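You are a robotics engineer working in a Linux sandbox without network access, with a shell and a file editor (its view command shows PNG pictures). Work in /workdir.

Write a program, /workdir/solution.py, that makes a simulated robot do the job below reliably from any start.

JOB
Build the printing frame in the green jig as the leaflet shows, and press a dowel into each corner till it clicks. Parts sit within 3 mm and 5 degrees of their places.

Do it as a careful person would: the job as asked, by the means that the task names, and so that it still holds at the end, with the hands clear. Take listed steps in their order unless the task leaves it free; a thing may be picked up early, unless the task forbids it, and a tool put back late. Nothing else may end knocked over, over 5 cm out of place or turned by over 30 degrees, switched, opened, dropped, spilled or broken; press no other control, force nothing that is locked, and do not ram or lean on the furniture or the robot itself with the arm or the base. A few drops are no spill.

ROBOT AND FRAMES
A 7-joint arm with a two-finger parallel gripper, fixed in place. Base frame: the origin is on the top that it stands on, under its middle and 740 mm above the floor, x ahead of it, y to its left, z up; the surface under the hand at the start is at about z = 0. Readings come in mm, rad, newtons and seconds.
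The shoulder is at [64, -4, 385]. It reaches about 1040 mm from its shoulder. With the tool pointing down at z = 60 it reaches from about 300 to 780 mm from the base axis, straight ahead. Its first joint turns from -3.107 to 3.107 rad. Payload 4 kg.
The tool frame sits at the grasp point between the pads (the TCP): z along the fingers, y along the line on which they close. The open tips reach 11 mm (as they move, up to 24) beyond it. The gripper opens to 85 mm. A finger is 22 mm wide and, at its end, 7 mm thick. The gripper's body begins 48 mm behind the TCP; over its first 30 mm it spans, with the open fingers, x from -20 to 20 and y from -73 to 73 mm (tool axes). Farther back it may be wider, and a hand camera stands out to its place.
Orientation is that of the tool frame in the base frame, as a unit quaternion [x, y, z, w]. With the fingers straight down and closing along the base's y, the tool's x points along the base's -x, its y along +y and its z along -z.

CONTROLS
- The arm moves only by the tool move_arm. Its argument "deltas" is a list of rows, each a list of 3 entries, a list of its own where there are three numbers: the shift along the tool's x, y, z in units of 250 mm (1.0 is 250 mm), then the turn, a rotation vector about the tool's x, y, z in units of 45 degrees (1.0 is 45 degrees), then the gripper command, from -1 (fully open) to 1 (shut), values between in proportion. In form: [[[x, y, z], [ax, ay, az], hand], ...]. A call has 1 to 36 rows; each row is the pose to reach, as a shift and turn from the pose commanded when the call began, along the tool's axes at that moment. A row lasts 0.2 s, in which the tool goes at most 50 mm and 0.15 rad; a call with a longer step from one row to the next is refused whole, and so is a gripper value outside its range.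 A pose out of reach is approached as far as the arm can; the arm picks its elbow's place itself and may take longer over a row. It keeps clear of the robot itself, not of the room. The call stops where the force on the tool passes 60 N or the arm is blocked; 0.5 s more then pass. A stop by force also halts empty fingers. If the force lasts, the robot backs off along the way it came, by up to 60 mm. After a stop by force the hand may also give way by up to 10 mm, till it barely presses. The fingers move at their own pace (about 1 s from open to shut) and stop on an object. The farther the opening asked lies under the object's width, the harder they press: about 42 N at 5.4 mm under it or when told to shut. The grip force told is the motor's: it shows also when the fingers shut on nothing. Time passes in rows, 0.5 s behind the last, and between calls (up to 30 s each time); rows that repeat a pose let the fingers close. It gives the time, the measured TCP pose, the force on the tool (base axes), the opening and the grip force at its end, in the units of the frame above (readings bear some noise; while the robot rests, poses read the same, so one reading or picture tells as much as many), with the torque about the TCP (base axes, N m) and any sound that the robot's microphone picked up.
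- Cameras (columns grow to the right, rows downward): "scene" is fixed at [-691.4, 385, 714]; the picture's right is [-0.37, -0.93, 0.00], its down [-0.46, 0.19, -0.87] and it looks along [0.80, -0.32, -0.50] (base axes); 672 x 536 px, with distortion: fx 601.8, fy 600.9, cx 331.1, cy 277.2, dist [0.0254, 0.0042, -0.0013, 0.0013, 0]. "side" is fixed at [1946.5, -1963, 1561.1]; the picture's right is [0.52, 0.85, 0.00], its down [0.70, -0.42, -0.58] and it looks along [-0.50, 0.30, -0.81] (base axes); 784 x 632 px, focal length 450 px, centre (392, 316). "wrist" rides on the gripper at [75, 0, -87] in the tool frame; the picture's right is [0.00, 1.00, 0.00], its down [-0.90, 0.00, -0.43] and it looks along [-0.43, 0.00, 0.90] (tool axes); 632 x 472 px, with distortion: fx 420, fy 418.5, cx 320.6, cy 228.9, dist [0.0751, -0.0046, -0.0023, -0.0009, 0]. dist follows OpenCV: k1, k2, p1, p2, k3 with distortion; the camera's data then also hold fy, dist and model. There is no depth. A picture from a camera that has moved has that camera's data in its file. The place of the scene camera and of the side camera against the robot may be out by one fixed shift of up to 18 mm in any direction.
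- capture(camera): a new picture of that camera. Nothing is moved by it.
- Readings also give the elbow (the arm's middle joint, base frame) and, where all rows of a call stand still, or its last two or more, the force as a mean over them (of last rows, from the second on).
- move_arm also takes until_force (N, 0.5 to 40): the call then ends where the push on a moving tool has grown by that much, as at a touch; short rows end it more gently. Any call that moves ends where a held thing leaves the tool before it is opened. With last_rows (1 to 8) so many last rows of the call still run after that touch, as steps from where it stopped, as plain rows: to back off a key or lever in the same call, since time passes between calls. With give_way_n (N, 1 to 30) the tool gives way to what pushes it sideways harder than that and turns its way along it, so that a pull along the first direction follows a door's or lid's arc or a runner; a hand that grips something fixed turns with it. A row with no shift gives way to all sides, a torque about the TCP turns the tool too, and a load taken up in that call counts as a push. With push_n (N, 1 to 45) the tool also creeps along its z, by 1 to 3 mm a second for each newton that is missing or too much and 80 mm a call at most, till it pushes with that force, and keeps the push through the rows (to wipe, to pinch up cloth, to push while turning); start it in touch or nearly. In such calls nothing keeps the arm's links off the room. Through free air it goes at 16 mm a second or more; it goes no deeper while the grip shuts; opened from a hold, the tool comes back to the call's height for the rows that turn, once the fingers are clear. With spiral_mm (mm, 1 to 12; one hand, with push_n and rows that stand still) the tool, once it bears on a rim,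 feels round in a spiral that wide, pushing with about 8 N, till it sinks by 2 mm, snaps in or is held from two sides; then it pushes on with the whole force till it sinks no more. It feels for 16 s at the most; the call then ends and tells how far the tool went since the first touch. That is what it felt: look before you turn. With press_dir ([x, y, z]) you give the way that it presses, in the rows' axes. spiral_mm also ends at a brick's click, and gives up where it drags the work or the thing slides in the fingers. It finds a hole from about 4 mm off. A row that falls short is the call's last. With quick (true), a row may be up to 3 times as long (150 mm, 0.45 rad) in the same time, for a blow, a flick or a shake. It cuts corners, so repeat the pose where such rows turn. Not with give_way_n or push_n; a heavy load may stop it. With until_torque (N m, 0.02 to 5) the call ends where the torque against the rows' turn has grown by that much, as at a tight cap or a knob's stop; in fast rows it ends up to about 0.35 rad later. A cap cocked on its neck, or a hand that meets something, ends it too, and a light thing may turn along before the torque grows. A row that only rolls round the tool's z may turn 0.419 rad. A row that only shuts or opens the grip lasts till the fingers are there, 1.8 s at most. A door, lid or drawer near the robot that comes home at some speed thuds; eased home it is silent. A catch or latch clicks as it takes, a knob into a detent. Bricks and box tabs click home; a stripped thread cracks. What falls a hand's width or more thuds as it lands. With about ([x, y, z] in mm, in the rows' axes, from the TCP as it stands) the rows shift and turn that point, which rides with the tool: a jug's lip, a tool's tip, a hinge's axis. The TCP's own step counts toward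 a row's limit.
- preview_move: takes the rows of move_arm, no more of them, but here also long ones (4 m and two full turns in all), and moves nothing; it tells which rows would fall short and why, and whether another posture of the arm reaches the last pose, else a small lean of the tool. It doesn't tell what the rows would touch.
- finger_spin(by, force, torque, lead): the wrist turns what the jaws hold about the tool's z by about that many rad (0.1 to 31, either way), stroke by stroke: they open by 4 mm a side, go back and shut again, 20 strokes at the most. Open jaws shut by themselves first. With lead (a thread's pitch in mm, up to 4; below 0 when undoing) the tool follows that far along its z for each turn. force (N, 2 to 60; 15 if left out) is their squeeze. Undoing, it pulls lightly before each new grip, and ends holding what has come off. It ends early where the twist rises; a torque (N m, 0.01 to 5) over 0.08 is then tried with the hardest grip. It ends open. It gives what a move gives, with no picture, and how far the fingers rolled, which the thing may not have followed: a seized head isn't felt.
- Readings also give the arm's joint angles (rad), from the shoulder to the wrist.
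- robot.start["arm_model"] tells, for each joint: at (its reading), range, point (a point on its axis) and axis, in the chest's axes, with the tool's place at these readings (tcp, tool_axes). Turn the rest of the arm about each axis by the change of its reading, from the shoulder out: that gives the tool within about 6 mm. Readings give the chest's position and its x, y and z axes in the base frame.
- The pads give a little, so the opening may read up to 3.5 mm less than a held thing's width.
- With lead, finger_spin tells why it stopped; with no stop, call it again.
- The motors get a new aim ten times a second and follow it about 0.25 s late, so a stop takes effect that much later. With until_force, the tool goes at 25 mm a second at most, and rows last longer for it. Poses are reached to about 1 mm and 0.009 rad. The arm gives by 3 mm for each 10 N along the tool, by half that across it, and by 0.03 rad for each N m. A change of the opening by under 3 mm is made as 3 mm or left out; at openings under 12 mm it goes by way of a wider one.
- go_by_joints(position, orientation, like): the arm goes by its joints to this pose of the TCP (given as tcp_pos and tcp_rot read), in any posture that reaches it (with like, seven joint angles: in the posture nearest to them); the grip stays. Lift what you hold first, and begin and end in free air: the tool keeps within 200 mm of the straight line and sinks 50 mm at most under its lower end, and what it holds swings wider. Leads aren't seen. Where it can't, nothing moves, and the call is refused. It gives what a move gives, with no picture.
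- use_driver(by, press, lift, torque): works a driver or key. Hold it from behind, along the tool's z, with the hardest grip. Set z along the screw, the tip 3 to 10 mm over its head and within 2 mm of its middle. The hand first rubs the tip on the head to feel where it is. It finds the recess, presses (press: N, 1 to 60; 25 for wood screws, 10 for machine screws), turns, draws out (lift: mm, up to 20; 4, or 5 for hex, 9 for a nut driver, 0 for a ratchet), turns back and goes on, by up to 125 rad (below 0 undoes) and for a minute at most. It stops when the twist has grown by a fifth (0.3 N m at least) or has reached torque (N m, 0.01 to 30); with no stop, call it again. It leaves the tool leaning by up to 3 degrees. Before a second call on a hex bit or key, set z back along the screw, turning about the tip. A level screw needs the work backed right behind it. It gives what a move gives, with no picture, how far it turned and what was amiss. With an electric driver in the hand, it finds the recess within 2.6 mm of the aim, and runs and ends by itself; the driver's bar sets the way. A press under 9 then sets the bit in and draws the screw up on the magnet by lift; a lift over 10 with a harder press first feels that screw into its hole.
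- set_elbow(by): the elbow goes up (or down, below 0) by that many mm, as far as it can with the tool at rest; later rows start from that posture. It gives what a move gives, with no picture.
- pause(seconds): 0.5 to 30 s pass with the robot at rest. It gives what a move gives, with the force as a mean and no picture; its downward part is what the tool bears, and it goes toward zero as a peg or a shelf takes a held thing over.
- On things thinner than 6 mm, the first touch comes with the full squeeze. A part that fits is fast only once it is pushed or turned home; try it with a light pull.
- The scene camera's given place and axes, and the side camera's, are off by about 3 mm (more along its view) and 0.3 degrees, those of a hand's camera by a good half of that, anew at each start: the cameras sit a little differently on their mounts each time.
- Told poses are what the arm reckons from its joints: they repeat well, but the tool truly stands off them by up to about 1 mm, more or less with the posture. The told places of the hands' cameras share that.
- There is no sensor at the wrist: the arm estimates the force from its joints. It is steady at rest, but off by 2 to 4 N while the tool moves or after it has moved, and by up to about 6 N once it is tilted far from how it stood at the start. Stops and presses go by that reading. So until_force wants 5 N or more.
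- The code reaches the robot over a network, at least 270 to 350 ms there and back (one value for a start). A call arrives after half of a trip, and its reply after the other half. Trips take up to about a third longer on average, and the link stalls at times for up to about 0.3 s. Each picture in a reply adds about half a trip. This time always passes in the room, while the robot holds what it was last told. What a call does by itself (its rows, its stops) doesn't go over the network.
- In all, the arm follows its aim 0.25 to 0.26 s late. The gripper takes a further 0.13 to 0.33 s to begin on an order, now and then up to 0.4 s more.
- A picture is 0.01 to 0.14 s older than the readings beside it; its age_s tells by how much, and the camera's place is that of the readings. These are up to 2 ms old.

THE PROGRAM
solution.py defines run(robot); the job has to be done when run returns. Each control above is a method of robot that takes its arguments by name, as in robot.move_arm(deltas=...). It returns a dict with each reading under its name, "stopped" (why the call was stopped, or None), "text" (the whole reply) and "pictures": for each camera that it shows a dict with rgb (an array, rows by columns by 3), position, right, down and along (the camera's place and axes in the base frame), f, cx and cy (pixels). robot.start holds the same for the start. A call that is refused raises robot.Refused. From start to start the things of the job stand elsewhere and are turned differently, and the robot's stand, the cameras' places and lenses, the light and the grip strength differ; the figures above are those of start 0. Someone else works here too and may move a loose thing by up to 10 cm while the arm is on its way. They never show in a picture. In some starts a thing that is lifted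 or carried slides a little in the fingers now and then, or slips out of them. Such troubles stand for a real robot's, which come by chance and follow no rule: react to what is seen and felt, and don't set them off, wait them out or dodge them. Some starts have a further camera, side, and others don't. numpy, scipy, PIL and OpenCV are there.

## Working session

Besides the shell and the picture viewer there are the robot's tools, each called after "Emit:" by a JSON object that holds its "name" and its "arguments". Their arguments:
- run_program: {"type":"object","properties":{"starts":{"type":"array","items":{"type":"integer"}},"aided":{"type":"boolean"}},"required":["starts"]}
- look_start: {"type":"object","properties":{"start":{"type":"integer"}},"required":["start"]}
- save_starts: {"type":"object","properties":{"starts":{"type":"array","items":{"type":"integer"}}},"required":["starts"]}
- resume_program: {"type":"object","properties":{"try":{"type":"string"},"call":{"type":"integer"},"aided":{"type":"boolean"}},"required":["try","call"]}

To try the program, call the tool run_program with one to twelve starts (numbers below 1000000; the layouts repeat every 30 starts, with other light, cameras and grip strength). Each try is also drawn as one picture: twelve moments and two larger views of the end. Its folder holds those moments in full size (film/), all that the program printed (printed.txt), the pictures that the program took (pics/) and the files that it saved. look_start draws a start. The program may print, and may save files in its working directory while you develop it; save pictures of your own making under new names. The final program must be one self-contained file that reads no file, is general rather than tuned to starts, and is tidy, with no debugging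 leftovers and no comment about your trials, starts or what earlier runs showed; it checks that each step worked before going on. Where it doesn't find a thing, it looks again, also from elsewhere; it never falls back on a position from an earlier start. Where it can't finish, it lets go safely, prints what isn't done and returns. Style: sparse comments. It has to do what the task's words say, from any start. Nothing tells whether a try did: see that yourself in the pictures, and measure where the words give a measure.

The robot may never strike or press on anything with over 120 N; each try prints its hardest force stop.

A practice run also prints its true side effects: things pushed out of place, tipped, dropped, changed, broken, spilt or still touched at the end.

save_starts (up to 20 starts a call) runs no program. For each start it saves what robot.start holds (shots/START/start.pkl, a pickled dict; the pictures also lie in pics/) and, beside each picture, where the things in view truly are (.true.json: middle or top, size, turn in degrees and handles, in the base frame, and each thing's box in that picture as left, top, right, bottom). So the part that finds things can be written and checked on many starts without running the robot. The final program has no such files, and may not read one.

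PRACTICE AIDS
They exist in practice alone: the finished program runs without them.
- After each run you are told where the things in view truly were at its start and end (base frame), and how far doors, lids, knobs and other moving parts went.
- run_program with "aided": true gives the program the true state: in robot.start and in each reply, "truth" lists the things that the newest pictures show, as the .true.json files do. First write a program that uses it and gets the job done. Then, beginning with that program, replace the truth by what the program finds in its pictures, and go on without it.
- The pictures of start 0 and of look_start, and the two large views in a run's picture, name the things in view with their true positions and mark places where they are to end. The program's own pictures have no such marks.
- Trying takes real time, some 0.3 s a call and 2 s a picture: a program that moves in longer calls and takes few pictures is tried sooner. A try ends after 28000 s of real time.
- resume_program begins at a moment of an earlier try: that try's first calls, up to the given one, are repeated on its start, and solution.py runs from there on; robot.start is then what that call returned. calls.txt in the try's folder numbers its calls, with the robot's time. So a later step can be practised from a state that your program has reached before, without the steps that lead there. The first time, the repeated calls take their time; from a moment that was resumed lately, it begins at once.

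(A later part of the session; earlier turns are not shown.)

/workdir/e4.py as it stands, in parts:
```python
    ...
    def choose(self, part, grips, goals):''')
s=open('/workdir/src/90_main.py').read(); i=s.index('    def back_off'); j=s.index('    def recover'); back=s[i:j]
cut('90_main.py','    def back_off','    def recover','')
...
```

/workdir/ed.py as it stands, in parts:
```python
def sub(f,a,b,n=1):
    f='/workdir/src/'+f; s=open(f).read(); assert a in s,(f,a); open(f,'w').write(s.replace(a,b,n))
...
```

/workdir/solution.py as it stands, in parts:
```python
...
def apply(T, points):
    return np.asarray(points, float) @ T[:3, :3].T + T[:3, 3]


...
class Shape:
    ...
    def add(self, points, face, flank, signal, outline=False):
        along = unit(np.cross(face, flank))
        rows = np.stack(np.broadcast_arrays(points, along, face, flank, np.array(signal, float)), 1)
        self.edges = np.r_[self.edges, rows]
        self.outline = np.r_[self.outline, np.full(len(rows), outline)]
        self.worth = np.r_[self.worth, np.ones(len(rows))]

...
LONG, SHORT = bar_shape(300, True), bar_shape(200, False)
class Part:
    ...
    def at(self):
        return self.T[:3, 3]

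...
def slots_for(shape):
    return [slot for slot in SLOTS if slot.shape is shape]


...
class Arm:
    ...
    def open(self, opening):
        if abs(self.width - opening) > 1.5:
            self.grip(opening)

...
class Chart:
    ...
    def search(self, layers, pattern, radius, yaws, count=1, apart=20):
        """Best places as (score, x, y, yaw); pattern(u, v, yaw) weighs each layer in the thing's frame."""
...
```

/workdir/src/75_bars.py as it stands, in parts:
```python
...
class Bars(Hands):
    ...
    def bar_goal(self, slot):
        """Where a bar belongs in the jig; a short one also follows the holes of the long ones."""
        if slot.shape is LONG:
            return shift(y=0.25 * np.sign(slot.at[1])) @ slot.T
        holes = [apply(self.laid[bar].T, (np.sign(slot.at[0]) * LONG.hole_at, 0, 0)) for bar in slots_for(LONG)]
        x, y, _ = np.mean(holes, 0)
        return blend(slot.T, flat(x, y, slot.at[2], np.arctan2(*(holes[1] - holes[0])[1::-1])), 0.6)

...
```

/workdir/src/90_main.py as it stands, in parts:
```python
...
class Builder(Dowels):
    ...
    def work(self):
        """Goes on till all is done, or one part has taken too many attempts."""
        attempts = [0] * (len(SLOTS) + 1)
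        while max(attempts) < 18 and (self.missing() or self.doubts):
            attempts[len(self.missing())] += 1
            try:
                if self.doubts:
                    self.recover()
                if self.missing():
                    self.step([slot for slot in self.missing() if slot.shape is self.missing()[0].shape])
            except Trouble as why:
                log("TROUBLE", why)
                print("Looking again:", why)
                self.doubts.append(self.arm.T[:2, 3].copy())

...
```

```bash
cd /workdir && cat src/10_parts.py src/25_plan.py
```

```text
# ---------------------------------------------------------------- parts

DECK, STOP_TOP = 21.0, 31.0
BAR_WIDTH, BAR_HEIGHT, LAP = 28.0, 24.0, 28.5
HOLE_RADIUS = 5.15
BAR_LEVEL = 32.9
FRAME_TOP = BAR_LEVEL + BAR_HEIGHT / 2
DOWEL_LENGTH, DOWEL_RADIUS = 34.0, 5.0
DOWEL_TOP = 57.5
BOARD = 6.0
LEAFLET_SLOPE = 55 * DEG

# Weights of red, green and blue that make a material stand out from what lies beside it.
GREEN, RED, PALE, WOOD, BRIGHT = (-2, 2, 0), (1, -0.2, 0), (1.2, 0, -0.4), (1.5, 0, -1.5), (0.3, 0.4, 0.3)
PINK = (3, -3.6, 0.3)


class Box:
    """A box with rounded edges, for collisions and lines of sight."""

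    def __init__(self, T, half, radius=0.0):
        self.T, self.half, self.radius = T, np.array(half, float), radius

    def moved(self, T):
        return Box(T @ self.T, self.half, self.radius)

    def distance(self, points):
        return box_distance((points - self.T[:3, 3]) @ self.T[:3, :3], 0, self.half) - self.radius

    def hides(self, eye, points):
        R, half = self.T[:3, :3], self.half + 0.8 * self.radius - 0.2
        origin, ray = (eye - self.T[:3, 3]) @ R, (points - eye) @ R + 1e-9
        a, b = (-half - origin) / ray, (half - origin) / ray
        near, far = np.minimum(a, b).max(-1), np.maximum(a, b).min(-1)
        return (near < far) & (near < 1) & (far > 0)


def block(x, y, z):
    low, high = np.sort(np.array([x, y, z], float), 1).T
    return Box(pose((low + high) / 2), (high - low) / 2)


class Shape:
    """A part in its own frame: its boxes, and points along the edges of its faces."""

    def __init__(self, *boxes):
        self.boxes = list(boxes)
        self.edges = np.zeros((0, 5, 3))
        self.outline, self.worth = np.zeros(0, bool), np.zeros(0)

    def add(self, points, face, flank, signal, outline=False):
        along = unit(np.cross(face, flank))
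        rows = np.stack(np.broadcast_arrays(points, along, face, flank, np.array(signal, float)), 1)
        self.edges = np.r_[self.edges, rows]
        self.outline = np.r_[self.outline, np.full(len(rows), outline)]
        self.worth = np.r_[self.worth, np.ones(len(rows))]

    def line(self, a, b, face, flank, signal, step):
        length = norm(np.subtract(b, a))
        t = (span(2, length - 2, step) / length)[:, None]
        self.add((1 - t) * a + t * np.array(b, float), np.array(face, float), np.array(flank, float), signal)

    def rim(self, corners, z, signal, step):
        """The edges of a top face, with its corners given counter-clockwise."""
        corners = np.c_[corners, np.full(len(corners), z)]
        for a, b in zip(corners, np.roll(corners, -1, 0)):
            self.line(a, b, UP, unit(np.cross(b - a, UP)), signal, step)

    def hole(self, x, y, z, radius):
        ring = circle(20)
        self.add((x, y, z) + radius * ring, UP, -ring, PALE)


def circle(n, phase=0.0):
    a = (np.arange(n) + phase) * 2 * np.pi / n
    return np.c_[np.cos(a), np.sin(a), np.zeros(n)]


def rectangle(x, y):
    (a, b), (c, d) = sorted(x), sorted(y)
    return np.array([(a, c), (b, c), (b, d), (a, d)], float)


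def jig_shape():
    shape = Shape(block((-175, 175), (-125, 125), (0, DECK - 1)), block((-170, 170), (-120, 120), (0, DECK)))
    shape.rim(rectangle((-175, 175), (-125, 125)), DECK - 1, GREEN, 8)
    angle = np.array([(158, 108), (129, 108), (129, 101), (151, 101), (151, 79), (158, 79)]) - 0.2
    for u, v in grid([-1, 1], [-1, 1]):
        inner = (80 * u, 100 * u), (63.2 * v, 71.2 * v)
        shape.rim((angle * (u, v))[::u * v], STOP_TOP, RED, 2.5)
        shape.rim(rectangle(*inner), 29, RED, 2.5)
        for x, y in (inner, ((129 * u, 158 * u), (101 * v, 108 * v)), ((151 * u, 158 * u), (79 * v, 108 * v))):
            shape.boxes.append(block(x, y, (DECK, STOP_TOP)))
    return shape


def bar_shape(length, laps_up):
    end, side, top = length / 2, BAR_WIDTH / 2, BAR_HEIGHT / 2
    shoulder, full = end - LAP, top if not laps_up else -top
    shape = Shape(block((-end, end), (-side, side), (0, full)), block((-shoulder, shoulder), (-side, side), (0, -full)))
    shape.length, shape.hole_at = length, end - side
    shape.name = "long bar" if laps_up else "short bar"
    shape.spheres = np.concatenate([rod((-x + 6, y, z), (x - 6, y, z), 6, 12) for y in (-8, 8)
                                    for x, z in ((end, full / 2), (shoulder, -full / 2))])
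    reach = shoulder if laps_up else end
    shape.rim(rectangle((-reach, reach), (-side, side)), top, PALE, 3.5)
    for s in (-1, 1):
        shape.hole(s * shape.hole_at, 0, 0 if laps_up else top, HOLE_RADIUS)
        if laps_up:
            shape.line((s * end, -side, 0), (s * end, side, 0), UP, (s, 0, 0), PALE, 3.5)
            for y in (-side, side):
                shape.line((s * shoulder, y, 0), (s * end, y, 0), UP, (0, np.sign(y), 0), PALE, 3.5)
    shape.worth[np.abs(shape.edges[:, 3, 0]) > 0.01] = 2.5
    return shape


def dowel_shape():
    end, r, chamfer = DOWEL_LENGTH / 2, DOWEL_RADIUS, 1.0
    shape = Shape(Box(np.eye(4), (0, 0, end - 4), r))
    shape.name, shape.length = "dowel", DOWEL_LENGTH
    shape.spheres = rod((r - end) * UP, (end - r) * UP, r, 5)
    ring, left, right = circle(24), circle(24, -0.5), circle(24, 0.5)
    for z in span(2 - end, end - 2, 2):
        shape.add(r * ring + z * UP, left, right, PINK, True)
        shape.add(r * ring + z * UP, right, left, PINK, True)
    for s in (-1, 1):
        axis = np.tile(s * UP, (24, 1))
        bevel = unit(ring + axis)
        for points, a, b in (((r - chamfer) * ring + end * axis, axis, bevel),
                             (r * ring + (end - chamfer) * axis, bevel, ring)):
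            shape.add(points, a, b, PINK, True)
            shape.add(points, b, a, PINK, True)
    return shape


def rack_shape():
    """The rack, with the board that it stands on."""
    shape = Shape(block((-25, 155), (-115, 115), (0, BOARD)), block((-14, 14), (-95, 95), (BOARD, 18)))
    shape.rim(rectangle((-25, 155), (-115, 115)), BOARD, WOOD, 8)
    shape.rim(rectangle((-14, 14), (-95, 95)), 18, WOOD, 5)
    for y in (-75, -25, 25, 75):
        shape.hole(0, y, 18, 5.5)
    return shape


def leaflet_shape():
    shape = Shape(block((-210, 210), (-157, 157), (-162, 0)))
    shape.rim(rectangle((-210, 210), (-157, 157)), 0, BRIGHT, 12)
    return shape


JIG, RACK, LEAFLET, DOWEL = jig_shape(), rack_shape(), leaflet_shape(), dowel_shape()
LONG, SHORT = bar_shape(300, True), bar_shape(200, False)


class Part:
    def __init__(self, shape, T, views=()):
        self.shape, self.T, self.views = shape, T, list(views)

    def moved(self, T):
        return Part(self.shape, T @ self.T)

    @property
    def at(self):
        return self.T[:3, 3]

    @property
    def boxes(self):
        return [box.moved(self.T) for box in self.shape.boxes]

    @property
    def core(self):
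        """Points along the middle of a bar or dowel."""
        along = span(-0.4, 0.4, 0.1)[:, None] * self.shape.length
        if self.shape is DOWEL:
            return apply(self.T, along * UP)
        return apply(self.T, np.r_[along * (1, 0, 0) + 4 * UP, along * (1, 0, 0) - 4 * UP])


def joined(parts):
    """One shape made of several parts."""
    shape = Shape(*[box for part in parts for box in part.boxes])
    for part in parts:
        edges = part.shape.edges.copy()
        edges[:, :4] = edges[:, :4] @ part.T[:3, :3].T
        edges[:, 0] += part.at
        shape.edges = np.r_[shape.edges, edges]
        shape.outline, shape.worth = np.r_[shape.outline, part.shape.outline], np.r_[shape.worth, part.shape.worth]
    return shape


# The places of the parts in the jig's frame, in the leaflet's order.
SLOTS = ([Part(LONG, shift(0, v, BAR_LEVEL)) for v in (-86, 86)]
         + [Part(SHORT, flat(u, 0, BAR_LEVEL, np.pi / 2)) for u in (-136, 136)]
         + [Part(DOWEL, shift(u, v, DOWEL_TOP - DOWEL_LENGTH / 2)) for u, v in grid([-136, 136], [-86, 86])])


def slots_for(shape):
    return [slot for slot in SLOTS if slot.shape is shape]

# ---------------------------------------------------------------- collisions and routes

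PLATE = block((-90, 123), (-128, 221), (73, 103))
COLUMN = Box(shift(60, 0, 250), (0, 0, 150), 50)
STAND = [PLATE, block((-70, 130), (-95, 95), (0, 75)), Box(shift(-59, 169, 500), (0, 0, 400), 29),
         Box(shift(-57, 169, 105), (40, 40, 8), 6), block((-90, 30), (115, 215), (790, 910))]
ARM_FLOOR, HAND_FLOOR = 60.0, 36.0

# The arm cannot get round the camera's mast into postures that cross this fence.
FENCE = block((0, 330), (-1, 1), (0, 1000)).moved(flat(-59, 169, 0, 215 * DEG))


def tip_reach(opening):
    return np.interp(opening, [0, 14, 20, 30, 40, 60, 85], [24.2, 24.5, 24.4, 23.7, 22.4, 18.9, 11.0])


@lru_cache(maxsize=64)
def hand_spheres(opening, fine=False):
    """Rows of x, y, z, radius in the tool frame; with fine, the fingers are traced closely."""
    y, tip = opening / 2, tip_reach(opening)
    if fine:
        pad = grid(span(-11, 11, 3.7), [y, y + 7.3], tip - np.array([0, 3, 6, 10, 14, 19, 25, 31]))
        back = grid([-8, 0, 8], [y + 13.5], tip - np.array([8, 14, 22, 30]))
        finger = [np.c_[np.r_[pad, back], np.zeros(len(pad) + len(back))]]
    else:
        finger = [rod((0, y + 4, tip - 8), (0, y + 6, tip - 30), 14, 12)]
    finger += [rod((x, y + 7, tip - 46), (x, 14, -70), 9, 12) for x in (-11, 11)]
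    finger += [rod((0, y + 24, tip - 48), (0, 57, -72 - opening / 6), 12, 12)]
    finger += [rod((60, 12, -150), (60, 32, -150), 22, 20), rod((-42, 9, -98), (-42, 9, -108), 22, 20)]
    finger = np.concatenate(finger)
    body = [rod((0, 0, -105), (0, 0, -250), 41, 25), rod((0, -25, -72), (0, 25, -72), 24, 25),
            rod((82, -6, -99), (82, 6, -99), 20, 20)]
    return np.concatenate([finger, finger * [1, -1, 1, 1]] + body)


def placed(spheres, T):
    return np.c_[apply(T, spheres[:, :3]), spheres[:, 3]]


def load_spheres(held):
    return placed(held.shape.spheres, held.T) if held else np.zeros((0, 4))


def swept(spheres, poses):
    poses = np.asarray(poses)
    moved = np.tile(spheres, (len(poses), 1, 1))
    moved[..., :3] = spheres[:, :3] @ poses[:, :3, :3].transpose(0, 2, 1) + poses[:, None, :3, 3]
    return moved


def clearance(spheres, boxes, floor=0.0):
    """Least distance from each set of spheres to the boxes and the floor."""
    points, radii = spheres[..., :3], spheres[..., 3]
    distance = points[..., 2] - floor
    low, high = points.reshape(-1, 3).min(0), points.reshape(-1, 3).max(0)
    for box in boxes:
        if box_distance(box.T[:3, 3], (low + high) / 2, (high - low) / 2) < norm(box.half) + box.radius + 90:
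            distance = np.minimum(distance, box.distance(points))
    return (distance - radii).min(-1)


class Planner:
    """Finds postures and joint routes that keep the arm, the hand and its load clear."""

    def __init__(self, kinematics):
        self.kin = kinematics
        self.room, self.things = [], []
        self.random = np.random.default_rng(0)

    def fixed(self):
        return STAND + [COLUMN] + self.room

    def arm_gap(self, points):
        def link(a, b, steps, radii):
            t = np.array(steps)[:, None]
            centres = (1 - t) * points[:, None, a] + t * points[:, None, b]
            return np.concatenate([centres, np.tile(np.array(radii)[:, None], (len(points), 1, 1))], -1)
        upper = link(1, 3, np.linspace(0.2, 1, 9), [52] * 7 + [60, 66])
        fore = link(3, 5, np.linspace(0.15, 1, 8), [58, 50, 46, 44, 44, 46, 52, 58])
        return np.minimum(clearance(upper, STAND + self.room, ARM_FLOOR),
                          clearance(fore, self.fixed(), ARM_FLOOR))

    def gap(self, q, load):
        T, points, _ = self.kin.forward(q)
        return np.minimum(self.arm_gap(points), clearance(swept(load, T), self.fixed() + self.things, HAND_FLOOR))

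    def behind_mast(self, q):
        shoulder, elbow, wrist = self.kin.forward(q)[1][0, 1::2]
        return bool(FENCE.hides(elbow, np.array([shoulder, wrist])).any())

    def follow(self, poses, q=None):
        """First and last postures of the ways to trace all the poses, with their costs, best first."""
        first = self.kin.postures(poses[0]) if q is None else np.atleast_2d(q)
        first = first[[not self.behind_mast(posture) for posture in first]]
        q, cost, alive = first, np.zeros(len(first)), np.arange(len(first))
        for T in poses:
            if not len(alive):
                break
            before = q
            q, there = self.kin.settle(q, T)
            slack, gap = self.kin.slack(q), self.arm_gap(self.kin.forward(q)[1])
            good = there & (slack > 0.05) & (gap > 14) & (q[:, 3] > 0.3) & (np.abs(q - before).max(1) < 0.7)
            strain = (0.5 * np.abs(q[:, 2]) + 6 * np.maximum(0, 0.3 - slack) + np.maximum(0, 50 - gap) / 15
                      + 6 * np.maximum(0, 0.4 - np.abs(q[:, 5])) + 4 * np.maximum(0, 0.7 - q[:, 3]))
            q, alive, cost = q[good], alive[good], np.maximum(cost, strain)[good]
        order = np.argsort(cost)
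        return first[alive][order], q[order], cost[order]

    def passable(self, a, b, load, margin):
        n = int(np.abs(b - a).sum() / 0.035) + 2
        t = np.linspace(0, 1, n)[:, None]
        q = a + t * (b - a)
        if n > 16 and self.gap(q[4:-4:6], load).min() < min(margin):
            return False
        sweep = np.abs(b - a).sum()
        need = np.minimum(margin[1], np.minimum(margin[0] + 40 * sweep * t[:, 0], margin[2] + 40 * sweep * (1 - t[:, 0])))
        return bool((self.gap(q, load) >= need).all())

    def level_path(self, start, goal, rise):
        """Waypoints on the straight joint move, shifted so that the tool keeps its height or rises by so much."""
        t = np.linspace(0, 1, 2 + int(np.abs(goal - start).max() / 0.9 + (rise > 0)))[:, None]
        path = start + t * (goal - start)
        T = self.kin.forward(path)[0]
        for k in range(1, len(path) - 1):
            T[k, 2, 3] = (1 - t[k, 0]) * T[0, 2, 3] + t[k, 0] * T[-1, 2, 3] + rise
            q, there = self.kin.settle(path[k], T[k])
            if there[0] and self.kin.slack(q[0]) > 0.05:
                path[k] = q[0]
        return list(path)

    def route(self, start, goal, load, margin=22.0):
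        """Joint waypoints from start to goal, or None."""
        def free(a, b):
            ends = np.minimum(self.gap(np.array([a, b]), load) - 1, margin)
            return self.passable(a, b, load, (ends[0], margin, ends[1]))

        for rise in (0, 25, 60, 120, 200):
            path = self.level_path(start, goal, rise)
            if all(free(a, b) for a, b in zip(path, path[1:])):
                return path[1:]
        nodes, parents, sides = [start, goal], [None, None], [0, 1]
        low, high = np.minimum(start, goal), np.maximum(start, goal)
        for k in range(500):
            spread = np.array([0.3, 0.3, 0.5, 0.3, 0.3, 0.3, 0.3]) * min(0.4 + k / 40, 3)
            t = self.random.choice([0, 1, self.random.random(), self.random.random()])
            q = start + t * (goal - start) + self.random.normal(size=7) * spread
            if k % 3 == 2:
                q = self.random.uniform(low - spread, high + spread)
            q[1] -= self.random.uniform(0, 0.5)
            q = np.clip(q, self.kin.low + 0.15, self.kin.high - 0.15)
            if self.gap(q, load)[0] < margin + 5:
                continue
            links = []
            for side in (0, 1):
                near = sorted((i for i in range(len(nodes)) if sides[i] == side), key=lambda i: norm(nodes[i] - q))
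                links.append(next((i for i in near[:2] if free(nodes[i], q)), None))
            if None not in links:
                halves = [[], []]
                for half, i in zip(halves, links):
                    while i is not None:
                        half.append(nodes[i])
                        i = parents[i]
                return self.tighten(halves[0][::-1] + [q] + halves[1], free)[1:]
            for side, i in enumerate(links):
                if i is not None:
                    nodes.append(q), parents.append(i), sides.append(side)
        return None

    @staticmethod
    def tighten(path, free):
        for _ in range(3):
            i = 1
            while i < len(path) - 1:
                before, after = path[i - 1], path[i + 1]
                if free(before, after):
                    del path[i]
                    continue
                for joints in ([0, 1, 2, 3, 4, 5, 6], [4, 5, 6], [0, 2]):
                    q = path[i].copy()
                    q[joints] += 0.4 * ((before + after) / 2 - q)[joints]
                    if free(before, q) and free(q, after):
                        path[i] = q
                i += 1
        return path
```

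```bash
cd /workdir && cat > /tmp/e.py <<'EOF'
from ed import *
sub('src/75_bars.py','''        holes = [apply(self.laid[bar].T, (np.sign(slot.at[0]) * LONG.hole_at, 0, 0)) for bar in slots_for(LONG)]
''','''        hole = np.sign(slot.at[0]) * LONG.hole_at, 0, 0
        holes = [apply(self.laid.get(bar, bar).T, hole) for bar in slots_for(LONG)]
''')
sub('src/90_main.py','''    except Trouble as why:
        print("Stopped:", why)''','''    except Exception as why:
        print("Stopped:", why)''')
EOF
cat ed.py; PYTHONPATH=. python3 /tmp/e.py; python3 build.py final
cat > chk.py <<'EOF'
import ast,sys,re,collections,builtins
s=open('/workdir/solution.py').read(); t=ast.parse(s); L=s.split('\n')
print(len(L),'lines')
for i,l in enumerate(L):
    if len(l)>120: print('long',i+1,len(l))
    if l!=l.rstrip(): print('trail',i+1)
    if re.search(r'\b(log|note_view|save_state|extras|truth|pickle|open\()',l) and 'arm.open' not in l and 'def open' not in l: print('left',i+1,l)
for m in re.finditer(r'\n{4,}',s): print('blanks',s[:m.start()].count('\n')+1)
names=collections.Counter(); attrs=collections.Counter()
for n in ast.walk(t):
    if isinstance(n,ast.Name) and isinstance(n.ctx,ast.Load): names[n.id]+=1
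    if isinstance(n,ast.Attribute) and isinstance(n.ctx,ast.Load): attrs[n.attr]+=1
top=set()
for n in t.body:
    if isinstance(n,(ast.FunctionDef,ast.ClassDef)): top.add(n.name)
    elif isinstance(n,ast.Assign):
        for m in ast.walk(n):
            if isinstance(m,ast.Name) and isinstance(m.ctx,ast.Store): top.add(m.id)
    elif isinstance(n,(ast.Import,ast.ImportFrom)):
        for a in n.names: top.add(a.asname or a.name)
print('unused top',[x for x in top if not names[x]])
for c in t.body:
    if isinstance(c,ast.ClassDef):
        for f in c.body:
            if isinstance(f,ast.FunctionDef) and not attrs[f.name] and not f.name.startswith('__'): print('unused method',c.name,f.name)
st={n.attr for n in ast.walk(t) if isinstance(n,ast.Attribute) and isinstance(n.ctx,ast.Store)}
print('unread attrs',[a for a in st if not attrs[a]])
for f in ast.walk(t):
    if isinstance(f,ast.FunctionDef):
        ld={n.id for n in ast.walk(f) if isinstance(n,ast.Name) and isinstance(n.ctx,ast.Load)}
        sto={n.id for n in ast.walk(f) if isinstance(n,ast.Name) and isinstance(n.ctx,ast.Store)}|{a.arg for a in f.args.args}
        u=[x for x in sto-ld if x not in('_','self')]
        if u: print('unused in',f.name,f.lineno,u)
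allst={n.id for n in ast.walk(t) if isinstance(n,ast.Name) and isinstance(n.ctx,ast.Store)}|{n.arg for n in ast.walk(t) if isinstance(n,ast.arg)}|{n.name for n in ast.walk(t) if isinstance(n,(ast.FunctionDef,ast.ExceptHandler))}
print('undefined',[x for x in names if x not in top|allst and not hasattr(builtins,x)])
EOF
python3 chk.py
```

```text
def sub(f,a,b,n=1):
    f='/workdir/src/'+f; s=open(f).read(); assert a in s,(f,a); open(f,'w').write(s.replace(a,b,n))
def cut(f,a,z,b):
    f='/workdir/src/'+f; s=open(f).read(); i=s.index(a); j=s.index(z,i) if z else len(s); open(f,'w').write(s[:i]+b+s[j:])
2386 lines
long 508 122
left 750         r, g, b = np.log(cv2.GaussianBlur(self.rgb, (0, 0), blur) / 110).transpose(2, 0, 1)
left 754         r, g, b = np.log(cv2.blur(self.raw, (5, 5))[::6, ::6]).reshape(-1, 3).T
left 980     return np.log(np.maximum(view.rgb @ np.float32(PALE), 5) / 88)
long 1075 140
long 1151 122
long 1417 121
long 1499 121
long 1827 121
long 1844 126
long 1931 122
long 1942 126
long 2061 125
long 2104 126
unused top ['run']
unread attrs ['spread', 'weight', 'reply']
unused in __init__ 886 ['scale']
unused in pattern 1062 ['yaw']
unused in pattern 1081 ['yaw']
unused in pattern 1103 ['yaw']
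unused in pattern 1226 ['yaw']
undefined []Traceback (most recent call last):
  File "/tmp/e.py", line 2, in <module>
    sub('src/75_bars.py','''        holes = [apply(self.laid[bar].T, (np.sign(slot.at[0]) * LONG.hole_at, 0, 0)) for bar in slots_for(LONG)]
    ~~~^^^^^^^^^^^^^^^^^^^^^^^^^^^^^^^^^^^^^^^^^^^^^^^^^^^^^^^^^^^^^^^^^^^^^^^^^^^^^^^^^^^^^^^^^^^^^^^^^^^^^^^^^^^^^^^^^^^^^^^^^^^^^^^^^^^^^
    ''','''        hole = np.sign(slot.at[0]) * LONG.hole_at, 0, 0
    ^^^^^^^^^^^^^^^^^^^^^^^^^^^^^^^^^^^^^^^^^^^^^^^^^^^^^^^^^^^^^^
            holes = [apply(self.laid.get(bar, bar).T, hole) for bar in slots_for(LONG)]
            ^^^^^^^^^^^^^^^^^^^^^^^^^^^^^^^^^^^^^^^^^^^^^^^^^^^^^^^^^^^^^^^^^^^^^^^^^^^
    ''')
    ^^^^
  File "/workdir/ed.py", line 2, in sub
    f='/workdir/src/'+f; s=open(f).read(); assert a in s,(f,a); open(f,'w').write(s.replace(a,b,n))
                           ~~~~^^^
FileNotFoundError: [Errno 2] No such file or directory: '/workdir/src/src/75_bars.py'
```

```bash
cd /workdir && cat src/40_view.py src/45_fit.py src/20_kin.py
```

```text
# ---------------------------------------------------------------- pictures

FINGER_ZONE = [block((-11.5, 11.5), (0, 8), (-39, 0.3)), block((-9, 9), (0, 14.5), (-50, -6)),
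               block((-21, 21), (-2, 36), (-62, -37))]


def camera_pose(picture):
    axes = np.array([picture["right"], picture["down"], picture["along"]], float).T
    return pose(picture["position"], Rotation.from_matrix(axes).as_matrix())


class Camera:
    """What holds for all wrist pictures: the mount, its error and the colour of the table."""

    def __init__(self, mount):
        self.mount, self.error = mount, np.eye(4)
        self.greys = []

    def grey(self):
        return np.median(self.greys, 0)


class View:
    """A wrist picture with its camera model."""

    def __init__(self, picture, camera, opening):
        self.camera, self.opening = camera, opening
        self.tool = camera_pose(picture) @ inv(camera.mount)
        self.focal = np.array([picture["f"], picture.get("fy", picture["f"])], float)
        self.centre = np.array([picture["cx"], picture["cy"]], float)
        self.dist = np.array(picture.get("dist", np.zeros(5)), float)
        self.size = np.array(picture["rgb"].shape[1::-1])
        self.raw = cv2.GaussianBlur(np.asarray(picture["rgb"], np.float32), (0, 0), 0.7) + 4
        self.free = self.beside_fingers()
        self.balanced, self.images = None, {}

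    def imagined(self, tool, opening=None):
        """What the camera would cover from another pose."""
        view = copy.copy(self)
        view.tool = tool
        if opening is not None:
            view.opening = opening
            view.free = view.beside_fingers()
        return view

    @property
    def rgb(self):
        """Colours scaled so that the table is a middle grey."""
        if self.balanced is None:
            a, b, g = self.camera.grey()
            self.balanced = self.raw * (110 * np.exp([-a - g, -g, b - g])).astype(np.float32)
        return self.balanced

    def tones(self, blur=0.8):
        """Logarithms of red over green, green over blue, and green over the table's."""
        r, g, b = np.log(cv2.GaussianBlur(self.rgb, (0, 0), blur) / 110).transpose(2, 0, 1)
        return r - g, g - b, g

    def note_grey(self):
        r, g, b = np.log(cv2.blur(self.raw, (5, 5))[::6, ::6]).reshape(-1, 3).T
        uv = grid(*[np.arange(0, n, 6) for n in self.size[::-1]])[:, ::-1]
        radius = norm(self.on_level(uv, 0)[:, :2])
        table = (np.abs(r - g) < 0.11) & (np.abs(g - b - 0.12) < 0.16) & (g > np.median(g) - 0.2) & (radius < 750)
        self.camera.greys += np.c_[r - g, g - b, g][table][::5].tolist()

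    @property
    def T(self):
        return self.tool @ self.camera.mount @ self.camera.error

    @property
    def eye(self):
        return self.T[:3, 3]

    def pixels(self, c):
        depth = np.maximum(c[..., 2], 1.0)
        x, y = np.clip(c[..., 0] / depth, -2, 2), np.clip(c[..., 1] / depth, -2, 2)
        k1, k2, p1, p2, k3 = self.dist
        r = np.minimum(x * x + y * y, 2.0)
        gain = 1 + r * (k1 + r * (k2 + r * k3))
        return np.stack([x * gain + 2 * p1 * x * y + p2 * (r + 2 * x * x),
                         y * gain + p1 * (r + 2 * y * y) + 2 * p2 * x * y], -1) * self.focal + self.centre

    def project(self, points):
        return self.pixels(apply(inv(self.T), points))

    def rays(self, uv):
        K = np.array([[self.focal[0], 0, self.centre[0]], [0, self.focal[1], self.centre[1]], [0, 0, 1]])
        xy = cv2.undistortPoints(np.array(uv, float).reshape(-1, 1, 2), K, self.dist).reshape(-1, 2)
        return unit(np.c_[xy, np.ones(len(xy))] @ self.T[:3, :3].T)

    def on_level(self, uv, z):
        rays = self.rays(uv)
        return self.eye + rays * ((z - self.eye[2]) / np.minimum(rays[:, 2], -0.05))[:, None]

    def beside_fingers(self):
        mask = np.ones(self.size[::-1], np.float32)
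        for side in (1, -1):
            for box in FINGER_ZONE:
                corners = apply(box.T, grid(*[(-h, h) for h in box.half]))
                corners = (corners + [0, self.opening / 2, tip_reach(self.opening)]) * [1, side, 1]
                uv = self.project(apply(self.tool, corners))
                cv2.fillConvexPoly(mask, cv2.convexHull(np.round(uv).astype(np.int32)), 0)
        return cv2.erode(mask, np.ones((5, 5), np.uint8))

    def sample(self, image, uv):
        """Values of an image at pixel places of any shape; zero outside."""
        at = uv.reshape(-1, 2).astype(np.float32)
        n = len(at)
        at = np.r_[at, np.zeros((-n % 256 or 256, 2), np.float32)].reshape(-1, 256, 2)
        values = cv2.remap(image, at, None, cv2.INTER_LINEAR)
        return values.reshape(-1, *image.shape[2:])[:n].reshape(uv.shape[:-1] + image.shape[2:])

    def sees(self, points, boxes=()):
        seen = self.sample(self.free, self.project(points)) > 0.99
        for box in boxes:
            seen &= ~box.hides(self.eye, points)
        return seen


# ---------------------------------------------------------------- fitting shapes to pictures

def twist(x):
    return pose(x[:3]) @ turn(*x[3:6])


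class Match:
    """The picture's edges that lie across a shape's visible edge points.

    The boxes in others may hide the shape; against those in alike it may look lighter or darker.
    """

    def __init__(self, view, shape, T, reach, others=(), alike=()):
        self.view = view
        eye = apply(inv(T), view.eye)
        point, _, face, flank, _ = shape.edges.transpose(1, 0, 2)
        sight = unit(eye - point)
        facing, behind = (sight * face).sum(1), (sight * flank).sum(1)
        index = np.flatnonzero(np.where(shape.outline, (facing > 0) & (behind <= 0), facing > 0.15))
        points = apply(T, point[index] + 0.4 * sight[index])
        index = index[view.sees(points, [box.moved(T) for box in shape.boxes] + list(others))]
        point, along, face, flank, signal = shape.edges[index].transpose(1, 0, 2)
        uv = view.project(apply(T, point))
        tangent = view.project(apply(T, point + 0.5 * along)) - uv
        out = flank - face * (face * flank).sum(1, keepdims=True) + 1e-3 * face
        normal = unit(tangent[:, ::-1] * (1, -1))
        normal *= np.sign(((view.project(apply(T, point + 0.5 * unit(out))) - uv) * normal).sum(1))[:, None]
        scale = view.focal[0] / norm(eye - point)
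        width = np.maximum(reach * scale, 2.0)
        offsets = np.arange(-1, 1.01, 0.5 / np.ceil(width.max(initial=2) + 2)) * np.ceil(width.max(initial=2) + 2)
        line = uv[:, None] + offsets[:, None] * normal[:, None]
        side = unit(tangent)[:, None] * np.clip(0.6 * scale, 0.7, 2)[:, None, None]
        colours = sum(view.sample(view.rgb, line + k * side) for k in (-1, 0, 1)) / 3
        clear = ndimage.minimum_filter1d(view.sample(view.free, line), 9, axis=1) > 0.99
        drop = -2 * ndimage.gaussian_filter1d((colours * signal[:, None]).sum(2), 1.2, axis=1, order=1)
        for box in alike:
            blends = box.hides(view.eye, view.eye + 4 * (apply(T, point) - view.eye))
            drop[blends] = np.abs(drop[blends])
        light = colours.mean((1, 2))[:, None] + 10
        peak = clear & (np.abs(offsets) <= width[:, None]) & (drop > 0.025 * light)
        peak[:, 1:-1] &= (drop[:, 1:-1] >= drop[:, :-2]) & (drop[:, 1:-1] > drop[:, 2:])
        best = (peak * drop * np.exp(-0.7 * (offsets / width[:, None]) ** 2)).argmax(1).clip(1, len(offsets) - 2)
        rows = np.arange(len(best))
        a, b, c = drop[rows, best - 1], drop[rows, best], drop[rows, best + 1]
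        found = peak[rows, best]
        offset = offsets[best] + 0.25 * (a - c) / np.minimum(a - 2 * b + c, -1e-6)
        self.expected = index[clear[:, len(offsets) // 2]]
        self.index, self.points, self.normal = index[found], point[found], normal[found]
        self.target = ((uv * normal).sum(1) + offset)[found]
        self.weight = np.clip(b / light[:, 0] / 0.1, 0.3, 1)[found]
        self.scale, self.width = scale[found], width[found]

    def misses(self, T):
        """Pixels by which the shape at T lies outside the edges found."""
        return (self.view.project(apply(T, self.points)) * self.normal).sum(1) - self.target


def solve(misses, x, loose, weight, tolerance):
    """Robust least squares; x is in units of its prior spread. Also gives the spread that remains."""
    now = misses(x * loose)
    J = np.stack([misses((x + 0.01 * e) * loose) - now for e in np.eye(len(x))], 1) / 0.01
    step = np.zeros(len(x))
    for soften in (3, 2, 1.4, 1, 1, 1):
        w = weight / 0.5 ** 2 / (1 + ((now + J @ step) / (soften * tolerance)) ** 2) ** 2
        H = J.T @ (w[:, None] * J) + np.eye(len(x))
        step = -np.linalg.solve(H, J.T @ (w * now) + x)
    return x + step, np.sqrt(np.diag(np.linalg.inv(H))) * loose


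class Fit:
    """Refines a shape's pose on the views. Each but the last may stand off a little, as the arm does."""

    def __init__(self, shape, T, views, loose, others=(), reaches=(6, 4, 2.5, 1.5, 1), alike=()):
        self.shape, self.views = shape, views
        loose = np.r_[loose[:3], np.radians(loose[3:]), np.full(3 * len(views) - 3, 0.8)]
        x = np.zeros(len(loose))

        def poses(x):
            return [pose(offset) @ T @ twist(x) for offset in np.r_[x[6:], 0, 0, 0].reshape(-1, 3)]

        def misses(x):
            return np.concatenate([m.misses(P) for m, P in zip(self.matches, poses(x))])

        for reach in reaches:
            self.matches = [Match(v, shape, P, reach, others, alike) for v, P in zip(views, poses(x * loose))]
            weight, width, scale = (np.concatenate([getattr(m, name) for m in self.matches])
                                    for name in ("weight", "width", "scale"))
            x, spread = solve(misses, x, loose, weight, 0.4 * width)
        self.poses = poses(x * loose)
        self.T, self.spread = self.poses[-1], np.r_[spread[:3], np.degrees(spread[3:6])]
        hits = [np.abs(m.misses(P)) < np.maximum(0.7, 0.5 * m.scale) for m, P in zip(self.matches, self.poses)]
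        self.hits = [m.index[hit] for m, hit in zip(self.matches, hits)]
        self.count = sum(len(hit) for hit in self.hits)
        got = [shape.worth[hit].sum() for hit in self.hits]
        due = [shape.worth[m.expected].sum() for m in self.matches]
        self.share, self.last_share = sum(got) / max(sum(due), 20), got[-1] / max(due[-1], 20)


def refind(shape, T, views, loose, others, good):
    """Fits a shape that has hardly moved; where that is poor, also from some mm to each side."""
    fits = [Fit(shape, T, views, loose, others, (4, 2.5, 1.5, 1, 0.8))]
    if fits[0].share < good:
        fits += [Fit(shape, pose(4 * side) @ T, views, loose, others, (4, 2.5, 1.5, 1, 0.8)) for side in circle(8)]
    return max(fits, key=lambda fit: fit.share + 0.05 * (fit is fits[0]))


def calibrate(camera, views, jig, boxes):
    """Finds the error of the camera's mount from views of the jig. Gives the jig's pose."""
    loose = np.r_[2, 2, 3, [0.15 * DEG] * 3, 5, 5, 0.15, 0.05 * DEG, 0.05 * DEG, 2 * DEG,
                  np.tile([0.4] * 3 + [0.03 * DEG] * 3, len(views))]
    x = np.zeros(len(loose))

    def poses(x):
        camera.error = twist(x)
        return [jig @ twist(x[6:]) @ twist(off) for off in x[12:].reshape(-1, 6)]

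    def misses(x):
        return np.concatenate([m.misses(T) for m, T in zip(matches, poses(x))])

    for reach in (5, 3, 2, 1.2, 0.8):
        matches = [Match(view, JIG, T, reach, boxes) for view, T in zip(views, poses(x * loose))]
        weight, width = (np.concatenate([getattr(m, name) for m in matches]) for name in ("weight", "width"))
        x, _ = solve(misses, x, loose, weight, 0.4 * width)
    camera.error = twist(x * loose)
    log("camera", (x * loose)[:3], np.degrees(x * loose)[3:6])
    return jig @ twist((x * loose)[6:])


# ---------------------------------------------------------------- kinematics

class Kinematics:
    """The arm as a chain of screw axes, taken at its upright zero posture."""

    def __init__(self, start):
        model = start["arm_model"]
        self.low, self.high = np.array(model["range"], float).T
        T = pose(start["chest position"], np.array(start["chest axes"], float).T)
        axes, points = [], []
        for axis, point, at in zip(model["axis"], model["point"], model["at"]):
            axes.append(T[:3, :3] @ unit(axis))
            points.append(apply(T, point))
            T = T @ pose(point) @ turn(*(-at * unit(axis))) @ inv(pose(point))
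        self.axes, self.points = np.array(axes), np.array(points)
        tool = Rotation.from_matrix(np.array(model["tool_axes"], float).T).as_matrix()
        self.tool = T @ pose(model["tcp"], tool)
        self.skews = np.array([np.cross(np.eye(3), a) for a in self.axes])
        heights = self.points[:, 2]
        self.shoulder = np.r_[self.points[0, :2], heights[1]]
        self.upper, self.fore = heights[3] - heights[1], heights[5] - heights[3]
        self.hand = self.tool[2, 3] - heights[5]

    def forward(self, q):
        """Tool poses, joint points and joint axes for rows of joint angles."""
        q = np.atleast_2d(q)
        R, t = np.tile(np.eye(3), (len(q), 1, 1)), np.zeros((len(q), 3))
        points, axes = [], []
        for K, point, axis, a in zip(self.skews, self.points, self.axes, q.T[:, :, None, None]):
            points.append(R @ point + t)
            axes.append(R @ axis)
            R = R @ (np.eye(3) + np.sin(a) * K + (1 - np.cos(a)) * (K @ K))
            t = points[-1] - R @ point
        T = np.tile(np.eye(4), (len(q), 1, 1))
        T[:, :3, :3], T[:, :3, 3] = R, t
        return T @ self.tool, np.stack(points, 1), np.stack(axes, 1)

    def settle(self, q, goal, rounds=6):
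        """Least joint change that brings each row of q to the goal; also whether it got there."""
        q = np.array(np.atleast_2d(q), float)
        for k in range(rounds + 1):
            T, points, axes = self.forward(q)
            spin = Rotation.from_matrix(goal[:3, :3] @ T[:, :3, :3].transpose(0, 2, 1)).as_rotvec()
            error = np.c_[goal[:3, 3] - T[:, :3, 3], 300 * spin]
            if k == rounds or norm(error).max() < 0.05:
                return q, norm(error) < 0.5
            J = np.concatenate([np.cross(axes, T[:, None, :3, 3] - points), 300 * axes], 2)
            gram = J.transpose(0, 2, 1) @ J + 9 * np.eye(6)
            q += np.clip((J @ np.linalg.solve(gram, error[..., None]))[..., 0], -0.3, 0.3)

    def slack(self, q):
        """Room to the nearest joint limit."""
        return np.minimum(q - self.low, self.high - q).min(-1)

    def postures(self, goal, swivels=np.arange(-75, 76, 15) * DEG):
        """Elbow-up postures that reach the goal."""
        line = goal[:3, 3] - self.hand * goal[:3, 2] - self.shoulder
        d = norm(line)
        bend = (d * d - self.upper ** 2 - self.fore ** 2) / (2 * self.upper * self.fore)
        if not np.cos(self.high[3]) < bend < np.cos(0.25):
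            return np.zeros((0, 7))
        line /= d
        top = unit(UP - line * line[2])
        out = np.outer(np.cos(swivels), top) + np.outer(np.sin(swivels), np.cross(line, top))
        along = (self.upper ** 2 + d * d - self.fore ** 2) / (2 * d)
        elbow = along * line + np.sqrt(self.upper ** 2 - along ** 2) * out
        q = np.zeros((len(swivels), 7))
        q[:, 0] = np.arctan2(elbow[:, 1], elbow[:, 0])
        q[:, 1] = np.arccos(elbow[:, 2] / self.upper)
        back = np.cos(q[:, 0] - np.arctan2(line[1], line[0])) < -0.3
        q[back, 0], q[back, 1] = wrap(q[back, 0] + np.pi), -q[back, 1]
        fore = Rotation.from_euler("ZY", q[:, :2]).inv().apply(d * line - elbow)
        q[:, 2], q[:, 3] = -np.arctan2(fore[:, 1], fore[:, 0]), np.arccos(bend)
        arm = Rotation.from_euler("ZY", q[:, :2]) * Rotation.from_euler("ZY", q[:, 2:4] * [-1, 1])
        W = arm.inv().as_matrix() @ goal[:3, :3] @ self.tool[:3, :3].T
        q[:, 4] = -np.arctan2(W[:, 1, 2], W[:, 0, 2])
        q[:, 5] = np.arccos(np.clip(W[:, 2, 2], -1, 1))
        q[:, 6] = -np.arctan2(W[:, 2, 1], -W[:, 2, 0])
        flipped = q * [1, 1, 1, 1, 1, -1, 1] + [0, 0, 0, 0, np.pi, 0, np.pi]
        q, there = self.settle(wrap(np.r_[q, flipped]), goal)
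        return q[there & (self.slack(q) > 0.03)]
```

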